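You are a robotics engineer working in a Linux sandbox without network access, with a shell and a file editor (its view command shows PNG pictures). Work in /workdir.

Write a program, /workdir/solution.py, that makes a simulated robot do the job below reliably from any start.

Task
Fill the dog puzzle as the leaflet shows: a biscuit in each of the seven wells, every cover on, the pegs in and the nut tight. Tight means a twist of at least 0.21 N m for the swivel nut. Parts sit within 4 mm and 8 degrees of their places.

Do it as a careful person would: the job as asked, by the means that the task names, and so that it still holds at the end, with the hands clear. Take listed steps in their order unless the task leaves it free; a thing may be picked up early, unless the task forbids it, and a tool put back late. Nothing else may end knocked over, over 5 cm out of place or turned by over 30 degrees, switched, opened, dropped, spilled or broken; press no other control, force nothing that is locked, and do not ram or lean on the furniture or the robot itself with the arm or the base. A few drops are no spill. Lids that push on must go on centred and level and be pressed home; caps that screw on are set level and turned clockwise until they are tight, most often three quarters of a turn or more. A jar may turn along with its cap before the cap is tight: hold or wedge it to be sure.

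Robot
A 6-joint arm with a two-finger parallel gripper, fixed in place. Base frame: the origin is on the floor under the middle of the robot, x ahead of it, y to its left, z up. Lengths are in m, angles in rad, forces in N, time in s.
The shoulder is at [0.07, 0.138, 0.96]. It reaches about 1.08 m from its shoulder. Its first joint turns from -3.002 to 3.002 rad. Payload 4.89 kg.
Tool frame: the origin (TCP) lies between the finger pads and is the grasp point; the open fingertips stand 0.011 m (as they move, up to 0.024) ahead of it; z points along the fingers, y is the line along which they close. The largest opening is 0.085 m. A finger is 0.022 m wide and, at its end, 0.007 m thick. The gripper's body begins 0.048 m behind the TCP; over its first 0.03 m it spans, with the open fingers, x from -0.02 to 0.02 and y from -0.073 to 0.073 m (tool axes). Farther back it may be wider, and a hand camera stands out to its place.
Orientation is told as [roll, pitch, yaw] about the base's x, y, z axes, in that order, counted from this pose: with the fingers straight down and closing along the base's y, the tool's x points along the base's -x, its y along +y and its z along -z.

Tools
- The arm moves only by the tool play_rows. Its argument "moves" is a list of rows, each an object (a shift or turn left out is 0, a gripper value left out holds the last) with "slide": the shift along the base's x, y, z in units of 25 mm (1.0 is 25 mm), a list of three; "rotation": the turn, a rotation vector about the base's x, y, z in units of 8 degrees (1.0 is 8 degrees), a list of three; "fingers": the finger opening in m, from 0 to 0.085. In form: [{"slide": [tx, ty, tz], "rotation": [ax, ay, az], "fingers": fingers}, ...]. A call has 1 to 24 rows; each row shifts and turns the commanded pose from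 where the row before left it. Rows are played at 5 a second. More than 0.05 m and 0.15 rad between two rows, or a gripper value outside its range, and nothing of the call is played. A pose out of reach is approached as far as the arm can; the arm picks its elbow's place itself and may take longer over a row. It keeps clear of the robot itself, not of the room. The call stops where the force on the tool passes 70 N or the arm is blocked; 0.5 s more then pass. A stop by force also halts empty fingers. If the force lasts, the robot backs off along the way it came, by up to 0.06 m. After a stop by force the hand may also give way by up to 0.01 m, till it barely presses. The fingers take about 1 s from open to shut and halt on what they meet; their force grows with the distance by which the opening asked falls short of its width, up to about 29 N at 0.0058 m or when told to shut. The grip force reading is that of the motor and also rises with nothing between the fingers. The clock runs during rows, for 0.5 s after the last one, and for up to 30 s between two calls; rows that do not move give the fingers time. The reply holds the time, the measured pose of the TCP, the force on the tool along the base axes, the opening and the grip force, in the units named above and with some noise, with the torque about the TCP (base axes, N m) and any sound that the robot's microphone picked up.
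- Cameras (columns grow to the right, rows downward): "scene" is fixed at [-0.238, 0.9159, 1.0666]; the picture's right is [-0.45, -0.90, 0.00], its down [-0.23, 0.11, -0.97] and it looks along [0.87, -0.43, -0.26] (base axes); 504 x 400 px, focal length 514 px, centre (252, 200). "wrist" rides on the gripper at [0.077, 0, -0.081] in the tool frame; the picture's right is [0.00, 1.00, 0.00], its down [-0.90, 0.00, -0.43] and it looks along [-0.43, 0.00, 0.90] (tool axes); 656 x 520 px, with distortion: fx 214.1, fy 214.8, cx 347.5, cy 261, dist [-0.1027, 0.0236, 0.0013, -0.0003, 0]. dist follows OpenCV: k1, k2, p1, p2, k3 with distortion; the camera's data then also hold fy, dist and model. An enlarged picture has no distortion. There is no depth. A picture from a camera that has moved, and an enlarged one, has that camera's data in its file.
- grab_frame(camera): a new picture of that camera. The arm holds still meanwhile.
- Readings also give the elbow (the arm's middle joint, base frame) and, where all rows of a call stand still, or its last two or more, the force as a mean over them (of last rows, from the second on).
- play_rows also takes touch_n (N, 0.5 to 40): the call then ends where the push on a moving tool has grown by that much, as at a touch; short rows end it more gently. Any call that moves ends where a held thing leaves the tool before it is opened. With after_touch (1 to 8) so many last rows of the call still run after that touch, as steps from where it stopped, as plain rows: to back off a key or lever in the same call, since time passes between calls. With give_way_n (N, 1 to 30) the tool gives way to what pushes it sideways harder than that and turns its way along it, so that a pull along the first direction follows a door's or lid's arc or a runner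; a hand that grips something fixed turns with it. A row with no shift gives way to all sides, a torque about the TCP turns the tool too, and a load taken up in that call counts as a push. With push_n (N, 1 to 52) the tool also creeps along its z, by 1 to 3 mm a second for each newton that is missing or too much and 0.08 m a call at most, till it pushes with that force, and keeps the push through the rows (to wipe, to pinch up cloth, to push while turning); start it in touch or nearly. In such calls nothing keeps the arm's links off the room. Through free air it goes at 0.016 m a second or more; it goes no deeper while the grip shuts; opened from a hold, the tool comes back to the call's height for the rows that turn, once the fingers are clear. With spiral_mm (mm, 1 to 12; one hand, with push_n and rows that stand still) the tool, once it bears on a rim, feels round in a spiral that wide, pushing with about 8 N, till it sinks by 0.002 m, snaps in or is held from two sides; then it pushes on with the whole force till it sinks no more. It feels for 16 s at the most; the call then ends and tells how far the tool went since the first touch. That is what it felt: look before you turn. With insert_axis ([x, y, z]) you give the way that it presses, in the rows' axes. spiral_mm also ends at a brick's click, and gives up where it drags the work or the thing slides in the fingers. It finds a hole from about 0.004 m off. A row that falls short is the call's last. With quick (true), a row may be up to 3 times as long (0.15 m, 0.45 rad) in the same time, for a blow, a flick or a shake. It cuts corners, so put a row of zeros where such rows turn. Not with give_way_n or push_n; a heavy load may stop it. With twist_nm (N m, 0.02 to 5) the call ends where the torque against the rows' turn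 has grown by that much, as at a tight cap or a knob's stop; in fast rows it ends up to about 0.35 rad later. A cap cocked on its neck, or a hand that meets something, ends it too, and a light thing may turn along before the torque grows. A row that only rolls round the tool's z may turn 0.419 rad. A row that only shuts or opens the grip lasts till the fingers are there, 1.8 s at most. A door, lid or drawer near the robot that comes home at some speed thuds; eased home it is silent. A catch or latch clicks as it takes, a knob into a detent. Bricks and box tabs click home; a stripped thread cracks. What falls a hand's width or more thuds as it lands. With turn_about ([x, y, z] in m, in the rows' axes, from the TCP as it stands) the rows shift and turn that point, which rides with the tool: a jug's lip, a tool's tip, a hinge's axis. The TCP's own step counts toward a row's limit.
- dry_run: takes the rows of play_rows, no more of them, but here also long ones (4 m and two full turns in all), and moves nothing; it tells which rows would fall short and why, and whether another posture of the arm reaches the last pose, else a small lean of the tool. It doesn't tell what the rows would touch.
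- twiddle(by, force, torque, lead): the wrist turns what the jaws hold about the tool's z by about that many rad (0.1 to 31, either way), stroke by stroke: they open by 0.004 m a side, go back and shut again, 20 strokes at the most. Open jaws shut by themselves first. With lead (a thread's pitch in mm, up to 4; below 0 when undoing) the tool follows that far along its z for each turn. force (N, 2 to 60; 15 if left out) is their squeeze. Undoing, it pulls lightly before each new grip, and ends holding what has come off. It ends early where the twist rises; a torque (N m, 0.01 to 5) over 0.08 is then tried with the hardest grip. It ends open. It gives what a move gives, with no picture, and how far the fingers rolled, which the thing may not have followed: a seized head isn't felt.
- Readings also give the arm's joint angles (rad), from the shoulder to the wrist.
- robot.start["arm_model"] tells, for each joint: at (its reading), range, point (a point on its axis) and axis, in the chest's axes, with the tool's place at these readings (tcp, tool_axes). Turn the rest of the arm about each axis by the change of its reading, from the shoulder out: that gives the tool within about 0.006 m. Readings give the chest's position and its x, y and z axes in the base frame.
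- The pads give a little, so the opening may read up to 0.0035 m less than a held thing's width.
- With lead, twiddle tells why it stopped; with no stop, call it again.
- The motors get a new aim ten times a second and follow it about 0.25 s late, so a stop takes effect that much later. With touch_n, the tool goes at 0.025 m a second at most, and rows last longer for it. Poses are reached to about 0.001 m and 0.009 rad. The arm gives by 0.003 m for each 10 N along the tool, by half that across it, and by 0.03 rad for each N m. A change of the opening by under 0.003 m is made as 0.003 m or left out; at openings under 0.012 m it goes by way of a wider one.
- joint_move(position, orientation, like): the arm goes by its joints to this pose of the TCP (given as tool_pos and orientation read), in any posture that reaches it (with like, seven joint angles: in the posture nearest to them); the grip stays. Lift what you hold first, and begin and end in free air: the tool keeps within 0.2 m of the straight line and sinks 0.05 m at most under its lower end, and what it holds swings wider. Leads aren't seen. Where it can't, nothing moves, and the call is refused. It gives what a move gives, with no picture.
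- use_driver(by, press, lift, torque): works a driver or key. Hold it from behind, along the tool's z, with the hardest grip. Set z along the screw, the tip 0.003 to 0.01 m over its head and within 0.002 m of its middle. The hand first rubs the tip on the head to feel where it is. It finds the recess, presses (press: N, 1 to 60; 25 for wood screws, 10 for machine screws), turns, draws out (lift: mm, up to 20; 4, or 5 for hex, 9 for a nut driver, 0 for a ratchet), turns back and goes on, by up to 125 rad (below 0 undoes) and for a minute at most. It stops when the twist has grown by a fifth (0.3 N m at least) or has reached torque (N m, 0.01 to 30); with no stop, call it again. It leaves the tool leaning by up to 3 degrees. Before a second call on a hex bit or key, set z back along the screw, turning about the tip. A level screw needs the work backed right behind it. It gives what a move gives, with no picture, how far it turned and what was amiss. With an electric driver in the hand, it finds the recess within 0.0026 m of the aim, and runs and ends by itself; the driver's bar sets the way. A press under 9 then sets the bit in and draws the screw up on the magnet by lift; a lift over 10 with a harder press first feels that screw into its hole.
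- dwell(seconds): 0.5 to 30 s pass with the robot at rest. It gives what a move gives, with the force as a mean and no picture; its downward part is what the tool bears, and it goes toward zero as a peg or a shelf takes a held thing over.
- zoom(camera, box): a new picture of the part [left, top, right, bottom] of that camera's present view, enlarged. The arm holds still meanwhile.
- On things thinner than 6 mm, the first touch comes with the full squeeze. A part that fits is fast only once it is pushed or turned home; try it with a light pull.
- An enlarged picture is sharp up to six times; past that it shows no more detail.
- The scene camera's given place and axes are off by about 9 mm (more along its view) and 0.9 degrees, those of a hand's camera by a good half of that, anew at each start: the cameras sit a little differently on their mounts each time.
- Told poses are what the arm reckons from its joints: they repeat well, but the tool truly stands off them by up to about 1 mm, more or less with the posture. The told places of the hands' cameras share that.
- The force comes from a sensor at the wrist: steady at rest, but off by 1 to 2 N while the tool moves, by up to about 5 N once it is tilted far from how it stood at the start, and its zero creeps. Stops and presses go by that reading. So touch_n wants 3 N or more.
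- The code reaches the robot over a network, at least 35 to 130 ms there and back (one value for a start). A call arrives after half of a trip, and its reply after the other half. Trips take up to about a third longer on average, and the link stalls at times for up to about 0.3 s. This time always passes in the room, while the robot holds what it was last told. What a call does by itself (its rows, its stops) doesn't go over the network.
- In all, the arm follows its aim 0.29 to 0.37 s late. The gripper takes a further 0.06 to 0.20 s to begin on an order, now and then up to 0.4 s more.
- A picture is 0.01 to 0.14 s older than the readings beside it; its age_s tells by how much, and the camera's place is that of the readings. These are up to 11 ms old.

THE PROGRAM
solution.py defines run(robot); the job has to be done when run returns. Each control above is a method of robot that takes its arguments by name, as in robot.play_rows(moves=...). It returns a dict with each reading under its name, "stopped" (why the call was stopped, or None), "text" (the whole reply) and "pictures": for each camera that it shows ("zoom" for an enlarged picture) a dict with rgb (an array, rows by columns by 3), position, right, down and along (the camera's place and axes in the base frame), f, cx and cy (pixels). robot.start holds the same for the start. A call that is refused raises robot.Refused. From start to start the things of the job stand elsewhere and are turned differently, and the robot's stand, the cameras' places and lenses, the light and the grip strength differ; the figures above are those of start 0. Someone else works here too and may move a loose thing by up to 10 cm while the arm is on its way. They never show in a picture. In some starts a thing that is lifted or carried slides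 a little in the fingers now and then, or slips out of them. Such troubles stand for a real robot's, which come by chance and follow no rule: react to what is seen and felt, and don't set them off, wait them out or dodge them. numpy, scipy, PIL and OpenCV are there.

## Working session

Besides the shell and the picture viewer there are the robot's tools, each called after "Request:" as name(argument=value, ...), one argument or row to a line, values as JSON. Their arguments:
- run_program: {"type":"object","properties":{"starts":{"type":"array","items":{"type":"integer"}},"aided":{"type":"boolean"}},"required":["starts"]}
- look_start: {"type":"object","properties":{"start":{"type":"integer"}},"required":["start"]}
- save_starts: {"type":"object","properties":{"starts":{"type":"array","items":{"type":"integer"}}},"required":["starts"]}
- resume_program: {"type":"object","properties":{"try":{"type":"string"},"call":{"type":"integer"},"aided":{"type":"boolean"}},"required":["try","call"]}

Start 0 reads:
clock: 0.0
tool_pos: [0.5511, 0.0982, 1.0155]
orientation: [0.0, 0.002, 0.002]
contact_force: [0.0, 0.0, 0.0]
ft_torque: [0.0, 0.0, 0.0]
gripper_width: 0.0852
grip_force: 0.1
joint angles: [-0.073, 0.03, 0.0, 1.873, 1.901, 1.571, -0.075]
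elbow: [0.0731, 0.0061, 1.385]
chest position: [0.0002, -0.0001, 0.96]
chest axes: [[1.0, 0.0004, 0.0], [-0.0004, 1.0, 0.0], [0.0, 0.0, 1.0]]
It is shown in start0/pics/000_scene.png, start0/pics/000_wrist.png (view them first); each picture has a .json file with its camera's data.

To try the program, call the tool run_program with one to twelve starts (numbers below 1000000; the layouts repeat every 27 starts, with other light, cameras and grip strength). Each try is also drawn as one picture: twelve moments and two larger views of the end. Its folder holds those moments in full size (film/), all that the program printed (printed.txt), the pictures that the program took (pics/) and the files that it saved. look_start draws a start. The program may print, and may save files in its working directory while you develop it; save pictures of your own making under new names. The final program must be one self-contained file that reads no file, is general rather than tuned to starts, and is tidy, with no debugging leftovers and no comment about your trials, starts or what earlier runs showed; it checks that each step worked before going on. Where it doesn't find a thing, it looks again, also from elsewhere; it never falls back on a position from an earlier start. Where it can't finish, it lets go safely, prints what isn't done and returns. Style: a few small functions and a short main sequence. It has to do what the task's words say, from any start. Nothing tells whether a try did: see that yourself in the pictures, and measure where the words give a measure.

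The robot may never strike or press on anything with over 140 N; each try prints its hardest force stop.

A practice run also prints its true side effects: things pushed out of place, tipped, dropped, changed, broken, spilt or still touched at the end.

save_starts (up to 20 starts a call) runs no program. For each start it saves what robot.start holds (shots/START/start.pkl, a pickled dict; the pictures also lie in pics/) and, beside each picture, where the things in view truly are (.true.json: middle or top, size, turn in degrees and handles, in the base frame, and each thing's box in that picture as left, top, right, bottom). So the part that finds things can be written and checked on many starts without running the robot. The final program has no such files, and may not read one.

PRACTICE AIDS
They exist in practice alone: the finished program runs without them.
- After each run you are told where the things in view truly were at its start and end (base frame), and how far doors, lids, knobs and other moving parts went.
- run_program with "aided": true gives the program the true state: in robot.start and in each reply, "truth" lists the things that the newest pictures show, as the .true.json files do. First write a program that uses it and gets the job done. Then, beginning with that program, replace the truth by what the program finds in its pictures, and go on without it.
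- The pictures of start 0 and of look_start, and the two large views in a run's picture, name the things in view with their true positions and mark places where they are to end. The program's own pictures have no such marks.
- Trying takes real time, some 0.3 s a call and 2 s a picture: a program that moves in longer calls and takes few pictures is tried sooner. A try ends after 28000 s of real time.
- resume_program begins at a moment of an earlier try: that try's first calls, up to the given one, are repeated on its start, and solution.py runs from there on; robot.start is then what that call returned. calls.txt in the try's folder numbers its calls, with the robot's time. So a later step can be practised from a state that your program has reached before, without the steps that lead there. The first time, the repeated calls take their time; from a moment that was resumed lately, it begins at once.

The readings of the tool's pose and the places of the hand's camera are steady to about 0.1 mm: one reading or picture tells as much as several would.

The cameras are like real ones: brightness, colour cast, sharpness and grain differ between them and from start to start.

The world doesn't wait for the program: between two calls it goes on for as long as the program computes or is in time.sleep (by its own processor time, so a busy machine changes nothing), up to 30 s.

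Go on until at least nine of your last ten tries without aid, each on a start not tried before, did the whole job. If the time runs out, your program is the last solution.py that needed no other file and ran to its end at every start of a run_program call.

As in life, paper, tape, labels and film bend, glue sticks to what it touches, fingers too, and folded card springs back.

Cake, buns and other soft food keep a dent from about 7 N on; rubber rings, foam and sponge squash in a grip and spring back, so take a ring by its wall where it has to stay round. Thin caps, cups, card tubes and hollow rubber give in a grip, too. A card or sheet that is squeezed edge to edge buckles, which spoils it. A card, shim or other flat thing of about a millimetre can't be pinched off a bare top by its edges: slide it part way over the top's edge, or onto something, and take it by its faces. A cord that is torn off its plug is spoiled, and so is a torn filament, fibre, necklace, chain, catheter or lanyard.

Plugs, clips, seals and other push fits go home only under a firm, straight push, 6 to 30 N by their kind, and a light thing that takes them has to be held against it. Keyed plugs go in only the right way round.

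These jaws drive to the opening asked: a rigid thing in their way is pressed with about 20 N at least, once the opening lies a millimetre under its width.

```bash
cd /workdir; ls -laR . | head -50; cat start0/pics/*.json; nproc; python3 -V
```

```text
.:
total 16
drwxr-xr-x  4 agent agent 4096 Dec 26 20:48 .
drwxr-xr-x 22 root  root  4096 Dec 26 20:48 ..
drwxr-xr-x  2 agent agent 4096 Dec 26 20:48 pics
drwxr-xr-x  3 agent agent 4096 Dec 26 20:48 start0

./pics:
total 8
drwxr-xr-x 2 agent agent 4096 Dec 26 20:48 .
drwxr-xr-x 4 agent agent 4096 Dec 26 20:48 ..

./start0:
total 12
drwxr-xr-x 3 agent agent 4096 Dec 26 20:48 .
drwxr-xr-x 4 agent agent 4096 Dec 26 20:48 ..
drwxr-xr-x 2 agent agent 4096 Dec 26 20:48 pics

./start0/pics:
total 752
drwxr-xr-x 2 agent agent   4096 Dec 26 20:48 .
drwxr-xr-x 3 agent agent   4096 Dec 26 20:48 ..
-rw-r--r-- 1 agent agent    199 Jan  1  1970 000_scene.json
-rw-r--r-- 1 agent agent 331298 Jan  1  1970 000_scene.png
-rw-r--r-- 1 agent agent    274 Jan  1  1970 000_wrist.json
-rw-r--r-- 1 agent agent 419226 Jan  1  1970 000_wrist.png
{"position": [-0.238, 0.9159, 1.0666], "right": [-0.4453, -0.8954, 0.0], "down": [-0.2307, 0.1147, -0.9662], "along": [0.8651, -0.4303, -0.2576], "f": 514.5, "cx": 252.0, "cy": 200.0, "age_s": 0.083}{"position": [0.474, 0.0983, 1.0966], "right": [-0.0004, 1.0, -0.0016], "down": [0.9025, 0.001, 0.4308], "along": [0.4308, -0.0012, -0.9025], "f": 214.1, "cx": 347.5, "cy": 261.0, "fy": 214.8, "dist": [-0.1027, 0.0236, 0.0013, -0.0003, 0], "model": "radial", "age_s": 0.021}2
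Python 3.13.15
```

View /workdir/start0/pics/000_scene.png

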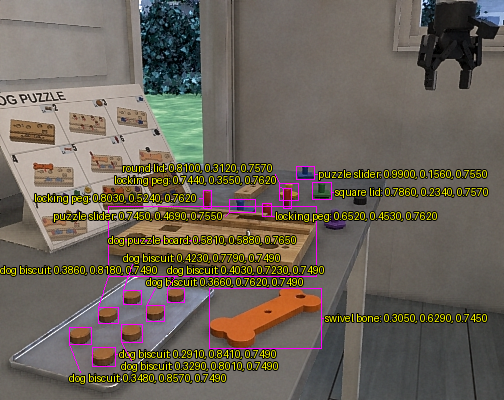

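View /workdir/start0/pics/000_wrist.png

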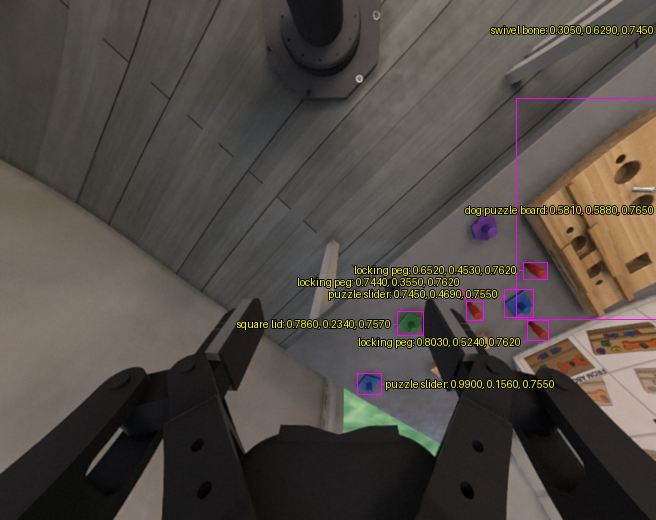

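Request:
save_starts(
  starts=[0,1,2,3,4,5,6,7,8,9,10,11,12,13,14,15,16,17,18,19],
)

```text
shots/0: start.pkl, pics/000_scene.true.json, pics/000_wrist.true.json
shots/1: start.pkl, pics/000_scene.true.json, pics/000_wrist.true.json
shots/2: start.pkl, pics/000_scene.true.json, pics/000_wrist.true.json
shots/3: start.pkl, pics/000_scene.true.json, pics/000_wrist.true.json
shots/4: start.pkl, pics/000_scene.true.json, pics/000_wrist.true.json
shots/5: start.pkl, pics/000_scene.true.json, pics/000_wrist.true.json
shots/6: start.pkl, pics/000_scene.true.json, pics/000_wrist.true.json
shots/7: start.pkl, pics/000_scene.true.json, pics/000_wrist.true.json
shots/8: start.pkl, pics/000_scene.true.json, pics/000_wrist.true.json
shots/9: start.pkl, pics/000_scene.true.json, pics/000_wrist.true.json
shots/10: start.pkl, pics/000_scene.true.json, pics/000_wrist.true.json
shots/11: start.pkl, pics/000_scene.true.json, pics/000_wrist.true.json
shots/12: start.pkl, pics/000_scene.true.json, pics/000_wrist.true.json
shots/13: start.pkl, pics/000_scene.true.json, pics/000_wrist.true.json
shots/14: start.pkl, pics/000_scene.true.json, pics/000_wrist.true.json
shots/15: start.pkl, pics/000_scene.true.json, pics/000_wrist.true.json
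shots/16: start.pkl, pics/000_scene.true.json, pics/000_wrist.true.json
shots/17: start.pkl, pics/000_scene.true.json, pics/000_wrist.true.json
shots/18: start.pkl, pics/000_scene.true.json, pics/000_wrist.true.json
shots/19: start.pkl, pics/000_scene.true.json, pics/000_wrist.true.json
```

Request:
look_start(
  start=1,
)

```text
clock: 0.0
tool_pos: [0.4735, 0.2743, 1.0728]
orientation: [0.0, 0.0, 0.0]
contact_force: [0.0, 0.0, 0.0]
ft_torque: [0.0, 0.0, 0.0]
gripper_width: 0.0852
grip_force: 0.0
joint angles: [0.312, -0.019, 0.0, 1.77, 1.751, 1.571, 0.312]
elbow: [0.0501, 0.0041, 1.385]
chest position: [0.0, 0.0, 0.9601]
chest axes: [[1.0, 0.0, 0.0], [0.0, 1.0, 0.0], [0.0, 0.0, 1.0]]
pictures: runs/002_start1/pics/000_scene.png, runs/002_start1/pics/000_wrist.png
```

```bash
cd /workdir; ls -R shots/0; cat shots/0/pics/000_scene.true.json; echo; cat shots/0/pics/000_wrist.true.json; python3 -c "
import pickle
d=pickle.load(open('shots/0/start.pkl','rb'))
for k,v in d.items():
    if k=='pictures':
        for c,p in v.items(): print(c,{a:(b if a!='rgb' else b.shape) for a,b in p.items()})
    else: print(k,v)
"
```

```text
shots/0:
pics
start.pkl

shots/0/pics:
000_scene.json
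000_scene.png
000_scene.true.json
000_wrist.json
000_wrist.png
000_wrist.true.json
{"time_s": 0.0, "things": [{"name": "dog puzzle board", "centre": [0.581, 0.588, 0.765], "size": [0.32, 0.2, 0.05], "yaw": 48.0, "tilt": 0, "foot_top_z": [0.74, 0.79], "box": [108, 206, 316, 276]}, {"name": "dog biscuit", "centre": [0.291, 0.841, 0.749], "size": [0.024, 0.024, 0.011], "yaw": -27.0, "tilt": 0, "foot_top_z": [0.744, 0.755], "box": [92, 347, 115, 366]}, {"name": "dog biscuit", "centre": [0.329, 0.801, 0.749], "size": [0.024, 0.024, 0.011], "yaw": -7.0, "tilt": 0, "foot_top_z": [0.744, 0.755], "box": [121, 324, 142, 342]}, {"name": "dog biscuit", "centre": [0.366, 0.762, 0.749], "size": [0.024, 0.024, 0.011], "yaw": 13.0, "tilt": 0, "foot_top_z": [0.744, 0.755], "box": [146, 305, 164, 321]}, {"name": "dog biscuit", "centre": [0.403, 0.723, 0.749], "size": [0.024, 0.024, 0.011], "yaw": 33.0, "tilt": 0, "foot_top_z": [0.744, 0.755], "box": [167, 288, 184, 302]}, {"name": "dog biscuit", "centre": [0.348, 0.857, 0.749], "size": [0.024, 0.024, 0.011], "yaw": 53.0, "tilt": 0, "foot_top_z": [0.744, 0.755], "box": [69, 327, 91, 344]}, {"name": "dog biscuit", "centre": [0.386, 0.818, 0.749], "size": [0.024, 0.024, 0.011], "yaw": 73.0, "tilt": 0, "foot_top_z": [0.744, 0.755], "box": [98, 307, 118, 323]}, {"name": "dog biscuit", "centre": [0.423, 0.779, 0.749], "size": [0.024, 0.024, 0.011], "yaw": 93.0, "tilt": 0, "foot_top_z": [0.744, 0.755], "box": [123, 290, 141, 304]}, {"name": "puzzle slider", "centre": [0.745, 0.469, 0.755], "size": [0.052, 0.044, 0.031], "yaw": -137.0, "tilt": 0, "foot_top_z": [0.74, 0.771], "box": [229, 199, 255, 212]}, {"name": "puzzle slider", "centre": [0.99, 0.156, 0.755], "size": [0.052, 0.044, 0.031], "yaw": -25.0, "tilt": 0, "foot_top_z": [0.74, 0.771], "box":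 [296, 166, 314, 179]}, {"name": "swivel bone", "centre": [0.305, 0.629, 0.745], "size": [0.16, 0.066, 0.01], "yaw": 109.0, "tilt": 0, "foot_top_z": [0.74, 0.75], "box": [209, 288, 321, 348]}, {"name": "locking peg", "centre": [0.803, 0.524, 0.762], "size": [0.018, 0.018, 0.044], "yaw": 96.0, "tilt": 0, "foot_top_z": [0.74, 0.784], "box": [203, 190, 211, 208]}, {"name": "locking peg", "centre": [0.652, 0.453, 0.762], "size": [0.018, 0.018, 0.044], "yaw": 55.0, "tilt": 0, "foot_top_z": [0.74, 0.784], "box": [262, 203, 271, 216]}, {"name": "locking peg", "centre": [0.744, 0.355, 0.762], "size": [0.018, 0.018, 0.044], "yaw": 10.0, "tilt": 0, "foot_top_z": [0.74, 0.784], "box": [283, 188, 291, 208]}, {"name": "round lid", "centre": [0.81, 0.312, 0.757], "size": [0.045, 0.045, 0.035], "yaw": -124.0, "tilt": 0, "foot_top_z": [0.74, 0.775], "box": [279, 183, 298, 200]}, {"name": "square lid", "centre": [0.786, 0.234, 0.757], "size": [0.043, 0.043, 0.035], "yaw": 62.0, "tilt": 0, "foot_top_z": [0.74, 0.775], "box": [312, 182, 331, 199]}]}
{"time_s": 0.0, "things": [{"name": "dog puzzle board", "centre": [0.581, 0.588, 0.765], "size": [0.32, 0.2, 0.05], "yaw": 48.0, "tilt": 0, "foot_top_z": [0.74, 0.79], "box": [516, 98, 715, 319]}, {"name": "dog biscuit", "centre": [0.291, 0.841, 0.749], "size": [0.024, 0.024, 0.011], "yaw": -27.0, "tilt": 0, "foot_top_z": [0.744, 0.755]}, {"name": "dog biscuit", "centre": [0.329, 0.801, 0.749], "size": [0.024, 0.024, 0.011], "yaw": -7.0, "tilt": 0, "foot_top_z": [0.744, 0.755]}, {"name": "dog biscuit", "centre": [0.366, 0.762, 0.749], "size": [0.024, 0.024, 0.011], "yaw": 13.0, "tilt": 0, "foot_top_z": [0.744, 0.755]}, {"name": "dog biscuit", "centre": [0.403, 0.723, 0.749], "size": [0.024, 0.024, 0.011], "yaw": 33.0, "tilt": 0, "foot_top_z": [0.744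, 0.755]}, {"name": "dog biscuit", "centre": [0.348, 0.857, 0.749], "size": [0.024, 0.024, 0.011], "yaw": 53.0, "tilt": 0, "foot_top_z": [0.744, 0.755]}, {"name": "dog biscuit", "centre": [0.386, 0.818, 0.749], "size": [0.024, 0.024, 0.011], "yaw": 73.0, "tilt": 0, "foot_top_z": [0.744, 0.755]}, {"name": "dog biscuit", "centre": [0.423, 0.779, 0.749], "size": [0.024, 0.024, 0.011], "yaw": 93.0, "tilt": 0, "foot_top_z": [0.744, 0.755]}, {"name": "puzzle slider", "centre": [0.745, 0.469, 0.755], "size": [0.052, 0.044, 0.031], "yaw": -137.0, "tilt": 0, "foot_top_z": [0.74, 0.771], "box": [504, 289, 533, 317]}, {"name": "puzzle slider", "centre": [0.99, 0.156, 0.755], "size": [0.052, 0.044, 0.031], "yaw": -25.0, "tilt": 0, "foot_top_z": [0.74, 0.771], "box": [357, 373, 381, 394]}, {"name": "swivel bone", "centre": [0.305, 0.629, 0.745], "size": [0.16, 0.066, 0.01], "yaw": 109.0, "tilt": 0, "foot_top_z": [0.74, 0.75], "box": [706, -5, 745, 61]}, {"name": "locking peg", "centre": [0.803, 0.524, 0.762], "size": [0.018, 0.018, 0.044], "yaw": 96.0, "tilt": 0, "foot_top_z": [0.74, 0.784], "box": [527, 320, 548, 340]}, {"name": "locking peg", "centre": [0.652, 0.453, 0.762], "size": [0.018, 0.018, 0.044], "yaw": 55.0, "tilt": 0, "foot_top_z": [0.74, 0.784], "box": [523, 262, 547, 279]}, {"name": "locking peg", "centre": [0.744, 0.355, 0.762], "size": [0.018, 0.018, 0.044], "yaw": 10.0, "tilt": 0, "foot_top_z": [0.74, 0.784], "box": [466, 301, 483, 320]}, {"name": "round lid", "centre": [0.81, 0.312, 0.757], "size": [0.045, 0.045, 0.035], "yaw": -124.0, "tilt": 0, "foot_top_z": [0.74, 0.775]}, {"name": "square lid", "centre": [0.786, 0.234, 0.757], "size": [0.043, 0.043, 0.035], "yaw": 62.0, "tilt": 0, "foot_top_z": [0.74, 0.775], "box": [397, 311, 423, 335]}]}stopped None
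text clock: 0.0
tool_pos: [0.5511, 0.0982, 1.0155]
orientation: [0.0, 0.002, 0.002]
contact_force: [0.0, 0.0, 0.0]
ft_torque: [0.0, 0.0, 0.0]
gripper_width: 0.0852
grip_force: 0.1
joint angles: [-0.073, 0.03, 0.0, 1.873, 1.901, 1.571, -0.075]
elbow: [0.0731, 0.0061, 1.385]
chest position: [0.0002, -0.0001, 0.96]
chest axes: [[1.0, 0.0004, 0.0], [-0.0004, 1.0, 0.0], [0.0, 0.0, 1.0]]
clock 0.0
tool_pos [0.5511, 0.0982, 1.0155]
orientation [0.0, 0.002, 0.002]
contact_force [0.0, 0.0, 0.0]
ft_torque [0.0, 0.0, 0.0]
gripper_width 0.0852
grip_force 0.1
joint angles [-0.073, 0.03, 0.0, 1.873, 1.901, 1.571, -0.075]
elbow [0.0731, 0.0061, 1.385]
chest position [0.0002, -0.0001, 0.96]
chest axes [[1.0, 0.0004, 0.0], [-0.0004, 1.0, 0.0], [0.0, 0.0, 1.0]]
scene {'position': array([-0.238 ,  0.9159,  1.0666]), 'right': array([-0.4453, -0.8954,  0.    ]), 'down': array([-0.2307,  0.1147, -0.9662]), 'along': array([ 0.8651, -0.4303, -0.2576]), 'f': 514.5, 'cx': 252.0, 'cy': 200.0, 'age_s': 0.083, 'rgb': (400, 504, 3)}
wrist {'position': array([0.474 , 0.0983, 1.0966]), 'right': array([-4.0e-04,  1.0e+00, -1.6e-03]), 'down': array([0.9025, 0.001 , 0.4308]), 'along': array([ 0.4308, -0.0012, -0.9025]), 'f': 214.1, 'cx': 347.5, 'cy': 261.0, 'fy': 214.8, 'dist': array([-0.1027,  0.0236,  0.0013, -0.0003,  0.    ]), 'model': 'radial', 'age_s': 0.021, 'rgb': (520, 656, 3)}
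arm_model {'at': [-0.07348, 0.02897, 0.0, 1.87239, 1.90049, 1.57167, -0.0747], 'range': [[-2.96706, 2.96706], [-1.65806, 1.95477], [0.0, 0.0], [0.03491, 2.86234], [-1.15192, 4.76475], [-2.96706, 2.96706], [-3.05433, 3.05433]], 'point': [[0.06, 0.0, 0.0], [0.0701, 0.1376, 0.0], [0.0701, 0.1376, 0.0], [0.0728, 0.0061, 0.4248], [0.4425, -0.0212, 0.2976], [0.4519, 0.1055, 0.2976], [0.5515, 0.0981, 0.1975]], 'axis': [[0.0, 0.0, 1.0], [0.0735, 0.9973, 0.0], [0.0, 0.0, 0.0], [0.0735, 0.9973, 0.0], [-0.0735, -0.9973, 0.0], [-0.9973, 0.0735, 0.0009], [-0.0009, -0.0008, -1.0]], 'slides': [False, False, False, False, False, False, False], 'tcp': [0.5514, 0.098, 0.0555], 'tool_axes': [[-1.0, -0.0012, 0.0009], [-0.0012, 1.0, -0.0008], [-0.0009, -0.0008, -1.0]]}
```

```bash
cd /workdir; mkdir -p view; python3 -c "
import pickle,numpy as np,cv2
for j in range(2):
  ims=[]
  for i in range(j*9,j*9+9):
    d=pickle.load(open(f'shots/{i}/start.pkl','rb'))
    im=d['pictures']['scene']['rgb'][:,:,::-1].copy()
    im=cv2.resize(im,(504,400))
    cv2.putText(im,str(i),(5,25),0,1,(0,255,255),2)
    ims.append(im)
  cv2.imwrite(f'view/scenes{j}.png',np.vstack([np.hstack(ims[k*3:k*3+3]) for k in range(3)]))
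"
```

```text
(no output)
```

View /workdir/view/scenes0.png

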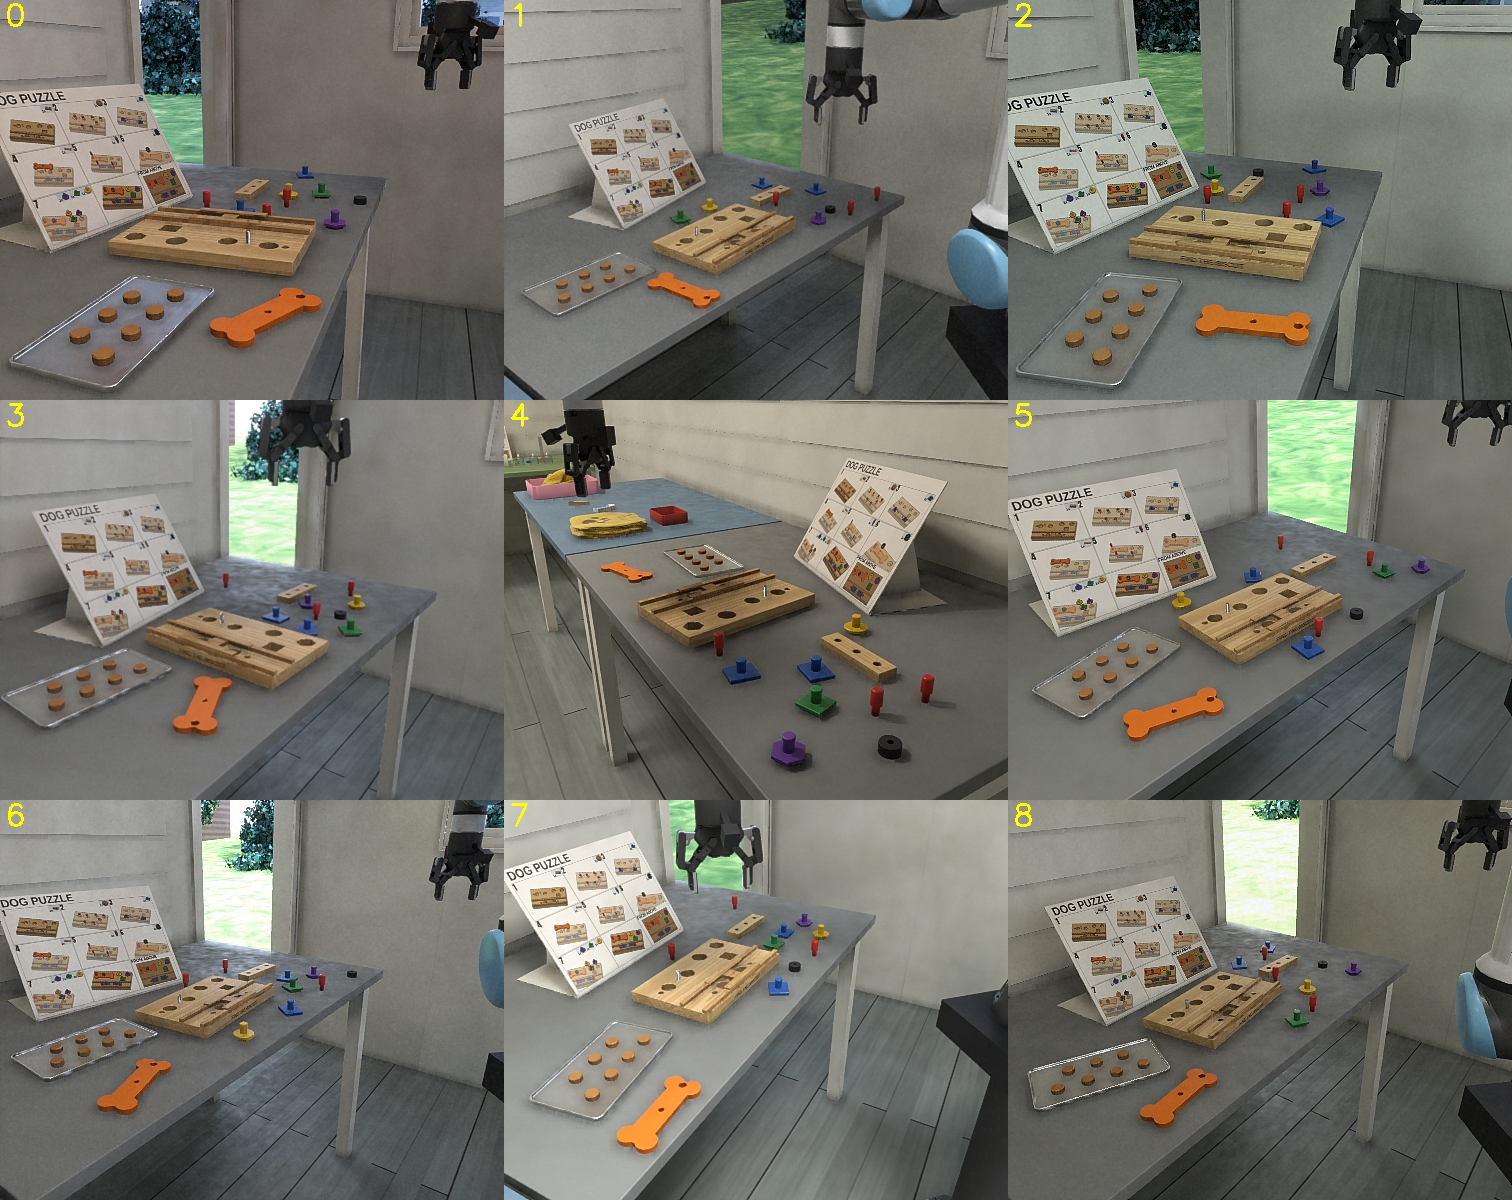

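```bash
cd /workdir; cat > solution.py <<'E'
def run(robot):
    for box in ([0,80,200,255],[0,95,70,150],[55,90,125,145],[100,85,170,140],[15,145,85,200],[70,135,140,190],[120,130,190,185],[30,185,110,250],[85,170,155,225],[130,160,200,215],[100,190,330,280],[190,155,380,240],[200,280,330,355]):
        r=robot.zoom(camera="scene",box=box)
        print({k:(v if k!='rgb' else v.shape) for k,v in r['pictures']['zoom'].items()})
    print(r['text'])
    print(robot.start.get('truth'))
E
python3 - <<'E'
import json,glob
for i in range(20):
    t=json.load(open(f'/workdir/shots/{i}/pics/000_scene.true.json'))['things']
    w=json.load(open(f'/workdir/shots/{i}/pics/000_wrist.true.json'))['things']
    print(i,len(t),len(w),sorted(set(x['name'] for x in t+w)))
    for x in t:
        if 'board' in x['name']: print('   ',x)
E
```

```text
0 16 16 ['dog biscuit', 'dog puzzle board', 'locking peg', 'puzzle slider', 'round lid', 'square lid', 'swivel bone']
    {'name': 'dog puzzle board', 'centre': [0.581, 0.588, 0.765], 'size': [0.32, 0.2, 0.05], 'yaw': 48.0, 'tilt': 0, 'foot_top_z': [0.74, 0.79], 'box': [108, 206, 316, 276]}
1 16 16 ['dog biscuit', 'dog puzzle board', 'locking peg', 'puzzle slider', 'round lid', 'square lid', 'swivel bone']
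    {'name': 'dog puzzle board', 'centre': [0.599, 0.511, 0.765], 'size': [0.32, 0.2, 0.05], 'yaw': -41.0, 'tilt': 0, 'foot_top_z': [0.74, 0.79], 'box': [149, 203, 292, 275]}
2 16 16 ['dog biscuit', 'dog puzzle board', 'locking peg', 'puzzle slider', 'round lid', 'square lid', 'swivel bone']
    {'name': 'dog puzzle board', 'centre': [0.564, 0.449, 0.765], 'size': [0.32, 0.2, 0.05], 'yaw': -131.0, 'tilt': 0, 'foot_top_z': [0.74, 0.79], 'box': [120, 206, 314, 281]}
3 16 16 ['dog biscuit', 'dog puzzle board', 'locking peg', 'puzzle slider', 'round lid', 'square lid', 'swivel bone']
    {'name': 'dog puzzle board', 'centre': [0.494, 0.584, 0.765], 'size': [0.32, 0.2, 0.05], 'yaw': -136.0, 'tilt': 0, 'foot_top_z': [0.74, 0.79], 'box': [145, 208, 329, 290]}
4 16 16 ['dog biscuit', 'dog puzzle board', 'locking peg', 'puzzle slider', 'round lid', 'square lid', 'swivel bone']
    {'name': 'dog puzzle board', 'centre': [0.54, 0.455, 0.765], 'size': [0.32, 0.2, 0.05], 'yaw': -126.0, 'tilt': 0, 'foot_top_z': [0.74, 0.79], 'box': [133, 168, 311, 249]}
5 16 16 ['dog biscuit', 'dog puzzle board', 'locking peg', 'puzzle slider', 'round lid', 'square lid', 'swivel bone']
    {'name': 'dog puzzle board', 'centre': [0.446, 0.544, 0.765], 'size': [0.32, 0.2, 0.05], 'yaw': -46.0, 'tilt': 0, 'foot_top_z': [0.74, 0.79], 'box': [171, 173, 335, 265]}
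6 16 16 ['dog biscuit', 'dog puzzle board', 'locking peg', 'puzzle slider', 'round lid', 'square lid', 'swivel bone']
    {'name': 'dog puzzle board', 'centre': [0.595, 0.574, 0.765], 'size': [0.32, 0.2, 0.05], 'yaw': -39.0, 'tilt': 0, 'foot_top_z': [0.74, 0.79], 'box': [134, 175, 274, 239]}
7 16 16 ['dog biscuit', 'dog puzzle board', 'locking peg', 'puzzle slider', 'round lid', 'square lid', 'swivel bone']
    {'name': 'dog puzzle board', 'centre': [0.472, 0.532, 0.765], 'size': [0.32, 0.2, 0.05], 'yaw': -45.0, 'tilt': 0, 'foot_top_z': [0.74, 0.79], 'box': [127, 138, 275, 225]}
8 16 16 ['dog biscuit', 'dog puzzle board', 'locking peg', 'puzzle slider', 'round lid', 'square lid', 'swivel bone']
    {'name': 'dog puzzle board', 'centre': [0.607, 0.53, 0.765], 'size': [0.32, 0.2, 0.05], 'yaw': -36.0, 'tilt': 0, 'foot_top_z': [0.74, 0.79], 'box': [135, 171, 274, 249]}
9 16 16 ['dog biscuit', 'dog puzzle board', 'locking peg', 'puzzle slider', 'round lid', 'square lid', 'swivel bone']
    {'name': 'dog puzzle board', 'centre': [0.392, 0.52, 0.765], 'size': [0.32, 0.2, 0.05], 'yaw': 48.0, 'tilt': 0, 'foot_top_z': [0.74, 0.79], 'box': [160, 204, 355, 269]}
10 16 16 ['dog biscuit', 'dog puzzle board', 'locking peg', 'puzzle slider', 'round lid', 'square lid', 'swivel bone']
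    {'name': 'dog puzzle board', 'centre': [0.559, 0.523, 0.765], 'size': [0.32, 0.2, 0.05], 'yaw': 51.0, 'tilt': 0, 'foot_top_z': [0.74, 0.79], 'box': [179, 186, 365, 284]}
11 16 16 ['dog biscuit', 'dog puzzle board', 'locking peg', 'puzzle slider', 'round lid', 'square lid', 'swivel bone']
    {'name': 'dog puzzle board', 'centre': [0.619, 0.046, 0.765], 'size': [0.32, 0.2, 0.05], 'yaw': -91.0, 'tilt': 0, 'foot_top_z': [0.74, 0.79], 'box': [141, 176, 312, 276]}
12 16 16 ['dog biscuit', 'dog puzzle board', 'locking peg', 'puzzle slider', 'round lid', 'square lid', 'swivel bone']
    {'name': 'dog puzzle board', 'centre': [0.576, 0.501, 0.765], 'size': [0.32, 0.2, 0.05], 'yaw': -42.0, 'tilt': 0, 'foot_top_z': [0.74, 0.79], 'box': [160, 155, 316, 250]}
13 16 16 ['dog biscuit', 'dog puzzle board', 'locking peg', 'puzzle slider', 'round lid', 'square lid', 'swivel bone']
    {'name': 'dog puzzle board', 'centre': [0.506, 0.513, 0.765], 'size': [0.32, 0.2, 0.05], 'yaw': 53.0, 'tilt': 0, 'foot_top_z': [0.74, 0.79], 'box': [146, 167, 292, 232]}
14 16 16 ['dog biscuit', 'dog puzzle board', 'locking peg', 'puzzle slider', 'round lid', 'square lid', 'swivel bone']
    {'name': 'dog puzzle board', 'centre': [0.478, 0.51, 0.765], 'size': [0.32, 0.2, 0.05], 'yaw': -40.0, 'tilt': 0, 'foot_top_z': [0.74, 0.79], 'box': [171, 193, 299, 266]}
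15 16 16 ['dog biscuit', 'dog puzzle board', 'locking peg', 'puzzle slider', 'round lid', 'square lid', 'swivel bone']
    {'name': 'dog puzzle board', 'centre': [0.466, 0.588, 0.765], 'size': [0.32, 0.2, 0.05], 'yaw': -33.0, 'tilt': 0, 'foot_top_z': [0.74, 0.79], 'box': [168, 204, 307, 255]}
16 16 16 ['dog biscuit', 'dog puzzle board', 'locking peg', 'puzzle slider', 'round lid', 'square lid', 'swivel bone']
    {'name': 'dog puzzle board', 'centre': [0.453, 0.507, 0.765], 'size': [0.32, 0.2, 0.05], 'yaw': -43.0, 'tilt': 0, 'foot_top_z': [0.74, 0.79], 'box': [182, 195, 312, 279]}
17 16 16 ['dog biscuit', 'dog puzzle board', 'locking peg', 'puzzle slider', 'round lid', 'square lid', 'swivel bone']
    {'name': 'dog puzzle board', 'centre': [0.526, 0.565, 0.765], 'size': [0.32, 0.2, 0.05], 'yaw': -45.0, 'tilt': 0, 'foot_top_z': [0.74, 0.79], 'box': [165, 218, 335, 289]}
18 16 16 ['dog biscuit', 'dog puzzle board', 'locking peg', 'puzzle slider', 'round lid', 'square lid', 'swivel bone']
    {'name': 'dog puzzle board', 'centre': [0.618, 0.182, 0.765], 'size': [0.32, 0.2, 0.05], 'yaw': 104.0, 'tilt': 0, 'foot_top_z': [0.74, 0.79], 'box': [176, 173, 301, 240]}
19 16 16 ['dog biscuit', 'dog puzzle board', 'locking peg', 'puzzle slider', 'round lid', 'square lid', 'swivel bone']
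    {'name': 'dog puzzle board', 'centre': [0.556, 0.477, 0.765], 'size': [0.32, 0.2, 0.05], 'yaw': 132.0, 'tilt': 0, 'foot_top_z': [0.74, 0.79], 'box': [192, 214, 347, 278]}
```

Request:
run_program(
  starts=[0],
  aided=true,
)

```text
start 0: the program ran to its end; ended at 1 s after 13 calls; force stops 0; side effects: none; picture: runs/003_start0/film.png
truly, at the start (base frame, m): dog puzzle board middle [0.581, 0.588, 0.765], turned 48.0 degrees; dog biscuit middle [0.291, 0.841, 0.749], turned -27.0 degrees; dog biscuit middle [0.329, 0.801, 0.749], turned -7.0 degrees; dog biscuit middle [0.366, 0.762, 0.749], turned 13.0 degrees; dog biscuit middle [0.403, 0.723, 0.749], turned 33.0 degrees; dog biscuit middle [0.348, 0.857, 0.749], turned 53.0 degrees; dog biscuit middle [0.386, 0.818, 0.749], turned 73.0 degrees; dog biscuit middle [0.423, 0.779, 0.749], turned 93.0 degrees; puzzle slider middle [0.745, 0.469, 0.755], turned -137.0 degrees; puzzle slider middle [0.99, 0.156, 0.755], turned -25.0 degrees; swivel bone middle [0.305, 0.629, 0.745], turned 109.0 degrees; locking peg middle [0.803, 0.524, 0.762], turned 96.0 degrees; locking peg middle [0.652, 0.453, 0.762], turned 55.0 degrees; locking peg middle [0.744, 0.355, 0.762], turned 10.0 degrees; round lid middle [0.81, 0.312, 0.757], turned -124.0 degrees; square lid middle [0.786, 0.234, 0.757], turned 62.0 degrees
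truly, at the end (base frame, m): dog puzzle board middle [0.581, 0.588, 0.765], turned 48.0 degrees; dog biscuit middle [0.291, 0.841, 0.749], turned -27.0 degrees; dog biscuit middle [0.329, 0.801, 0.749], turned -7.0 degrees; dog biscuit middle [0.366, 0.762, 0.749], turned 13.0 degrees; dog biscuit middle [0.403, 0.723, 0.749], turned 33.0 degrees; dog biscuit middle [0.348, 0.857, 0.749], turned 53.0 degrees; dog biscuit middle [0.386, 0.818, 0.749], turned 73.0 degrees; dog biscuit middle [0.423, 0.779, 0.749], turned 93.0 degrees; puzzle slider middle [0.745, 0.469, 0.755], turned -137.0 degrees; puzzle slider middle [0.99, 0.156, 0.755], turned -25.0 degrees; swivel bone middle [0.305, 0.629, 0.745], turned 109.0 degrees; locking peg middle [0.803, 0.524, 0.762], turned 96.0 degrees; locking peg middle [0.652, 0.453, 0.762], turned 55.0 degrees; locking peg middle [0.744, 0.355, 0.762], turned 10.0 degrees; round lid middle [0.81, 0.312, 0.757], turned -124.0 degrees; square lid middle [0.786, 0.234, 0.757], turned 62.0 degrees
 ]), 'down': array([-0.2307,  0.1147, -0.9662]), 'along': array([ 0.8651, -0.4303, -0.2576]), 'f': 1994.6, 'cx': 201.6, 'cy': -255.5, 'age_s': 0.11, 'rgb': (400, 504, 3)}
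3.88 times; it has an f, cx and cy of its own
[{'name': 'dog puzzle board', 'centre': [0.581, 0.588, 0.765], 'size': [0.32, 0.2, 0.05], 'yaw': 48.0, 'tilt': 0, 'foot_top_z': [0.74, 0.79]}, {'name': 'dog biscuit', 'centre': [0.291, 0.841, 0.749], 'size': [0.024, 0.024, 0.011], 'yaw': -27.0, 'tilt': 0, 'foot_top_z': [0.744, 0.755]}, {'name': 'dog biscuit', 'centre': [0.329, 0.801, 0.749], 'size': [0.024, 0.024, 0.011], 'yaw': -7.0, 'tilt': 0, 'foot_top_z': [0.744, 0.755]}, {'name': 'dog biscuit', 'centre': [0.366, 0.762, 0.749], 'size': [0.024, 0.024, 0.011], 'yaw': 13.0, 'tilt': 0, 'foot_top_z': [0.744, 0.755]}, {'name': 'dog biscuit', 'centre': [0.403, 0.723, 0.749], 'size': [0.024, 0.024, 0.011], 'yaw': 33.0, 'tilt': 0, 'foot_top_z': [0.744, 0.755]}, {'name': 'dog biscuit', 'centre': [0.348, 0.857, 0.749], 'size': [0.024, 0.024, 0.011], 'yaw': 53.0, 'tilt': 0, 'foot_top_z': [0.744, 0.755]}, {'name': 'dog biscuit', 'centre': [0.386, 0.818, 0.749], 'size': [0.024, 0.024, 0.011], 'yaw': 73.0, 'tilt': 0, 'foot_top_z': [0.744, 0.755]}, {'name': 'dog biscuit', 'centre': [0.423, 0.779, 0.749], 'size': [0.024, 0.024, 0.011], 'yaw': 93.0, 'tilt': 0, 'foot_top_z': [0.744, 0.755]}, {'name': 'puzzle slider', 'centre': [0.745, 0.469, 0.755], 'size': [0.052, 0.044, 0.031], 'yaw': -137.0, 'tilt': 0, 'foot_top_z': [0.74, 0.771]}, {'name': 'puzzle slider', 'centre': [0.99, 0.156, 0.755], 'size': [0.052, 0.044, 0.031], 'yaw': -25.0, 'tilt': 0, 'foot_top_z': [0.74, 0.771]}, {'name': 'swivel bone', 'centre': [0.305, 0.629, 0.745], 'size': [0.16, 0.066, 0.01], 'yaw': 109.0, 'tilt': 0, 'foot_top_z': [0.74, 0.75]}, {'name': 'locking peg', 'centre': [0.803, 0.524, 0.762], 'size': [0.018, 0.018, 0.044], 'yaw': 96.0, 'tilt': 0, 'foot_top_z': [0.74, 0.784]}, {'name': 'locking peg', 'centre': [0.652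, 0.453, 0.762], 'size': [0.018, 0.018, 0.044], 'yaw': 55.0, 'tilt': 0, 'foot_top_z': [0.74, 0.784]}, {'name': 'locking peg', 'centre': [0.744, 0.355, 0.762], 'size': [0.018, 0.018, 0.044], 'yaw': 10.0, 'tilt': 0, 'foot_top_z': [0.74, 0.784]}, {'name': 'round lid', 'centre': [0.81, 0.312, 0.757], 'size': [0.045, 0.045, 0.035], 'yaw': -124.0, 'tilt': 0, 'foot_top_z': [0.74, 0.775]}, {'name': 'square lid', 'centre': [0.786, 0.234, 0.757], 'size': [0.043, 0.043, 0.035], 'yaw': 62.0, 'tilt': 0, 'foot_top_z': [0.74, 0.775]}]
```

```bash
cd /workdir; ls -R runs/003_start0; cat runs/003_start0/calls.txt; python3 -c "
import cv2,glob,numpy as np
fs=sorted(glob.glob('runs/003_start0/pics/*zoom*.png'))
ims=[cv2.imread(f) for f in fs]
print([i.shape for i in ims])
ims=[cv2.resize(i,(504,400)) for i in ims]
cv2.imwrite('view/a.png',np.vstack([np.hstack(ims[1+k*3:4+k*3]) for k in range(3)]))
cv2.imwrite('view/b.png',np.vstack([np.hstack([ims[0],ims[10]]),np.hstack([ims[11],ims[12]])]))
"
```

```text
runs/003_start0:
calls.txt
film
film.png
pics
printed.txt
solution.py

runs/003_start0/film:
00_0s.png
01_0s.png
02_0s.png
03_0s.png
04_0s.png
05_0s.png
06_1s.png
07_1s.png
08_1s.png
09_1s.png
10_1s.png
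11_1s.png

runs/003_start0/pics:
000_scene.json
000_scene.png
000_wrist.json
000_wrist.png
001_zoom.json
001_zoom.png
002_zoom.json
002_zoom.png
003_zoom.json
003_zoom.png
004_zoom.json
004_zoom.png
005_zoom.json
005_zoom.png
006_zoom.json
006_zoom.png
007_zoom.json
007_zoom.png
008_zoom.json
008_zoom.png
009_zoom.json
009_zoom.png
010_zoom.json
010_zoom.png
011_zoom.json
011_zoom.png
012_zoom.json
012_zoom.png
013_zoom.json
013_zoom.png
1 0.1 s zoom
2 0.2 s zoom
3 0.3 s zoom
4 0.4 s zoom
5 0.5 s zoom
6 0.6 s zoom
7 0.7 s zoom
8 0.8 s zoom
9 0.9 s zoom
10 1.1 s zoom
11 1.2 s zoom
12 1.3 s zoom
13 1.4 s zoom
[(400, 504, 3), (400, 504, 3), (400, 504, 3), (400, 504, 3), (400, 504, 3), (400, 504, 3), (400, 504, 3), (400, 504, 3), (400, 504, 3), (400, 504, 3), (400, 504, 3), (400, 504, 3), (400, 504, 3)]
```

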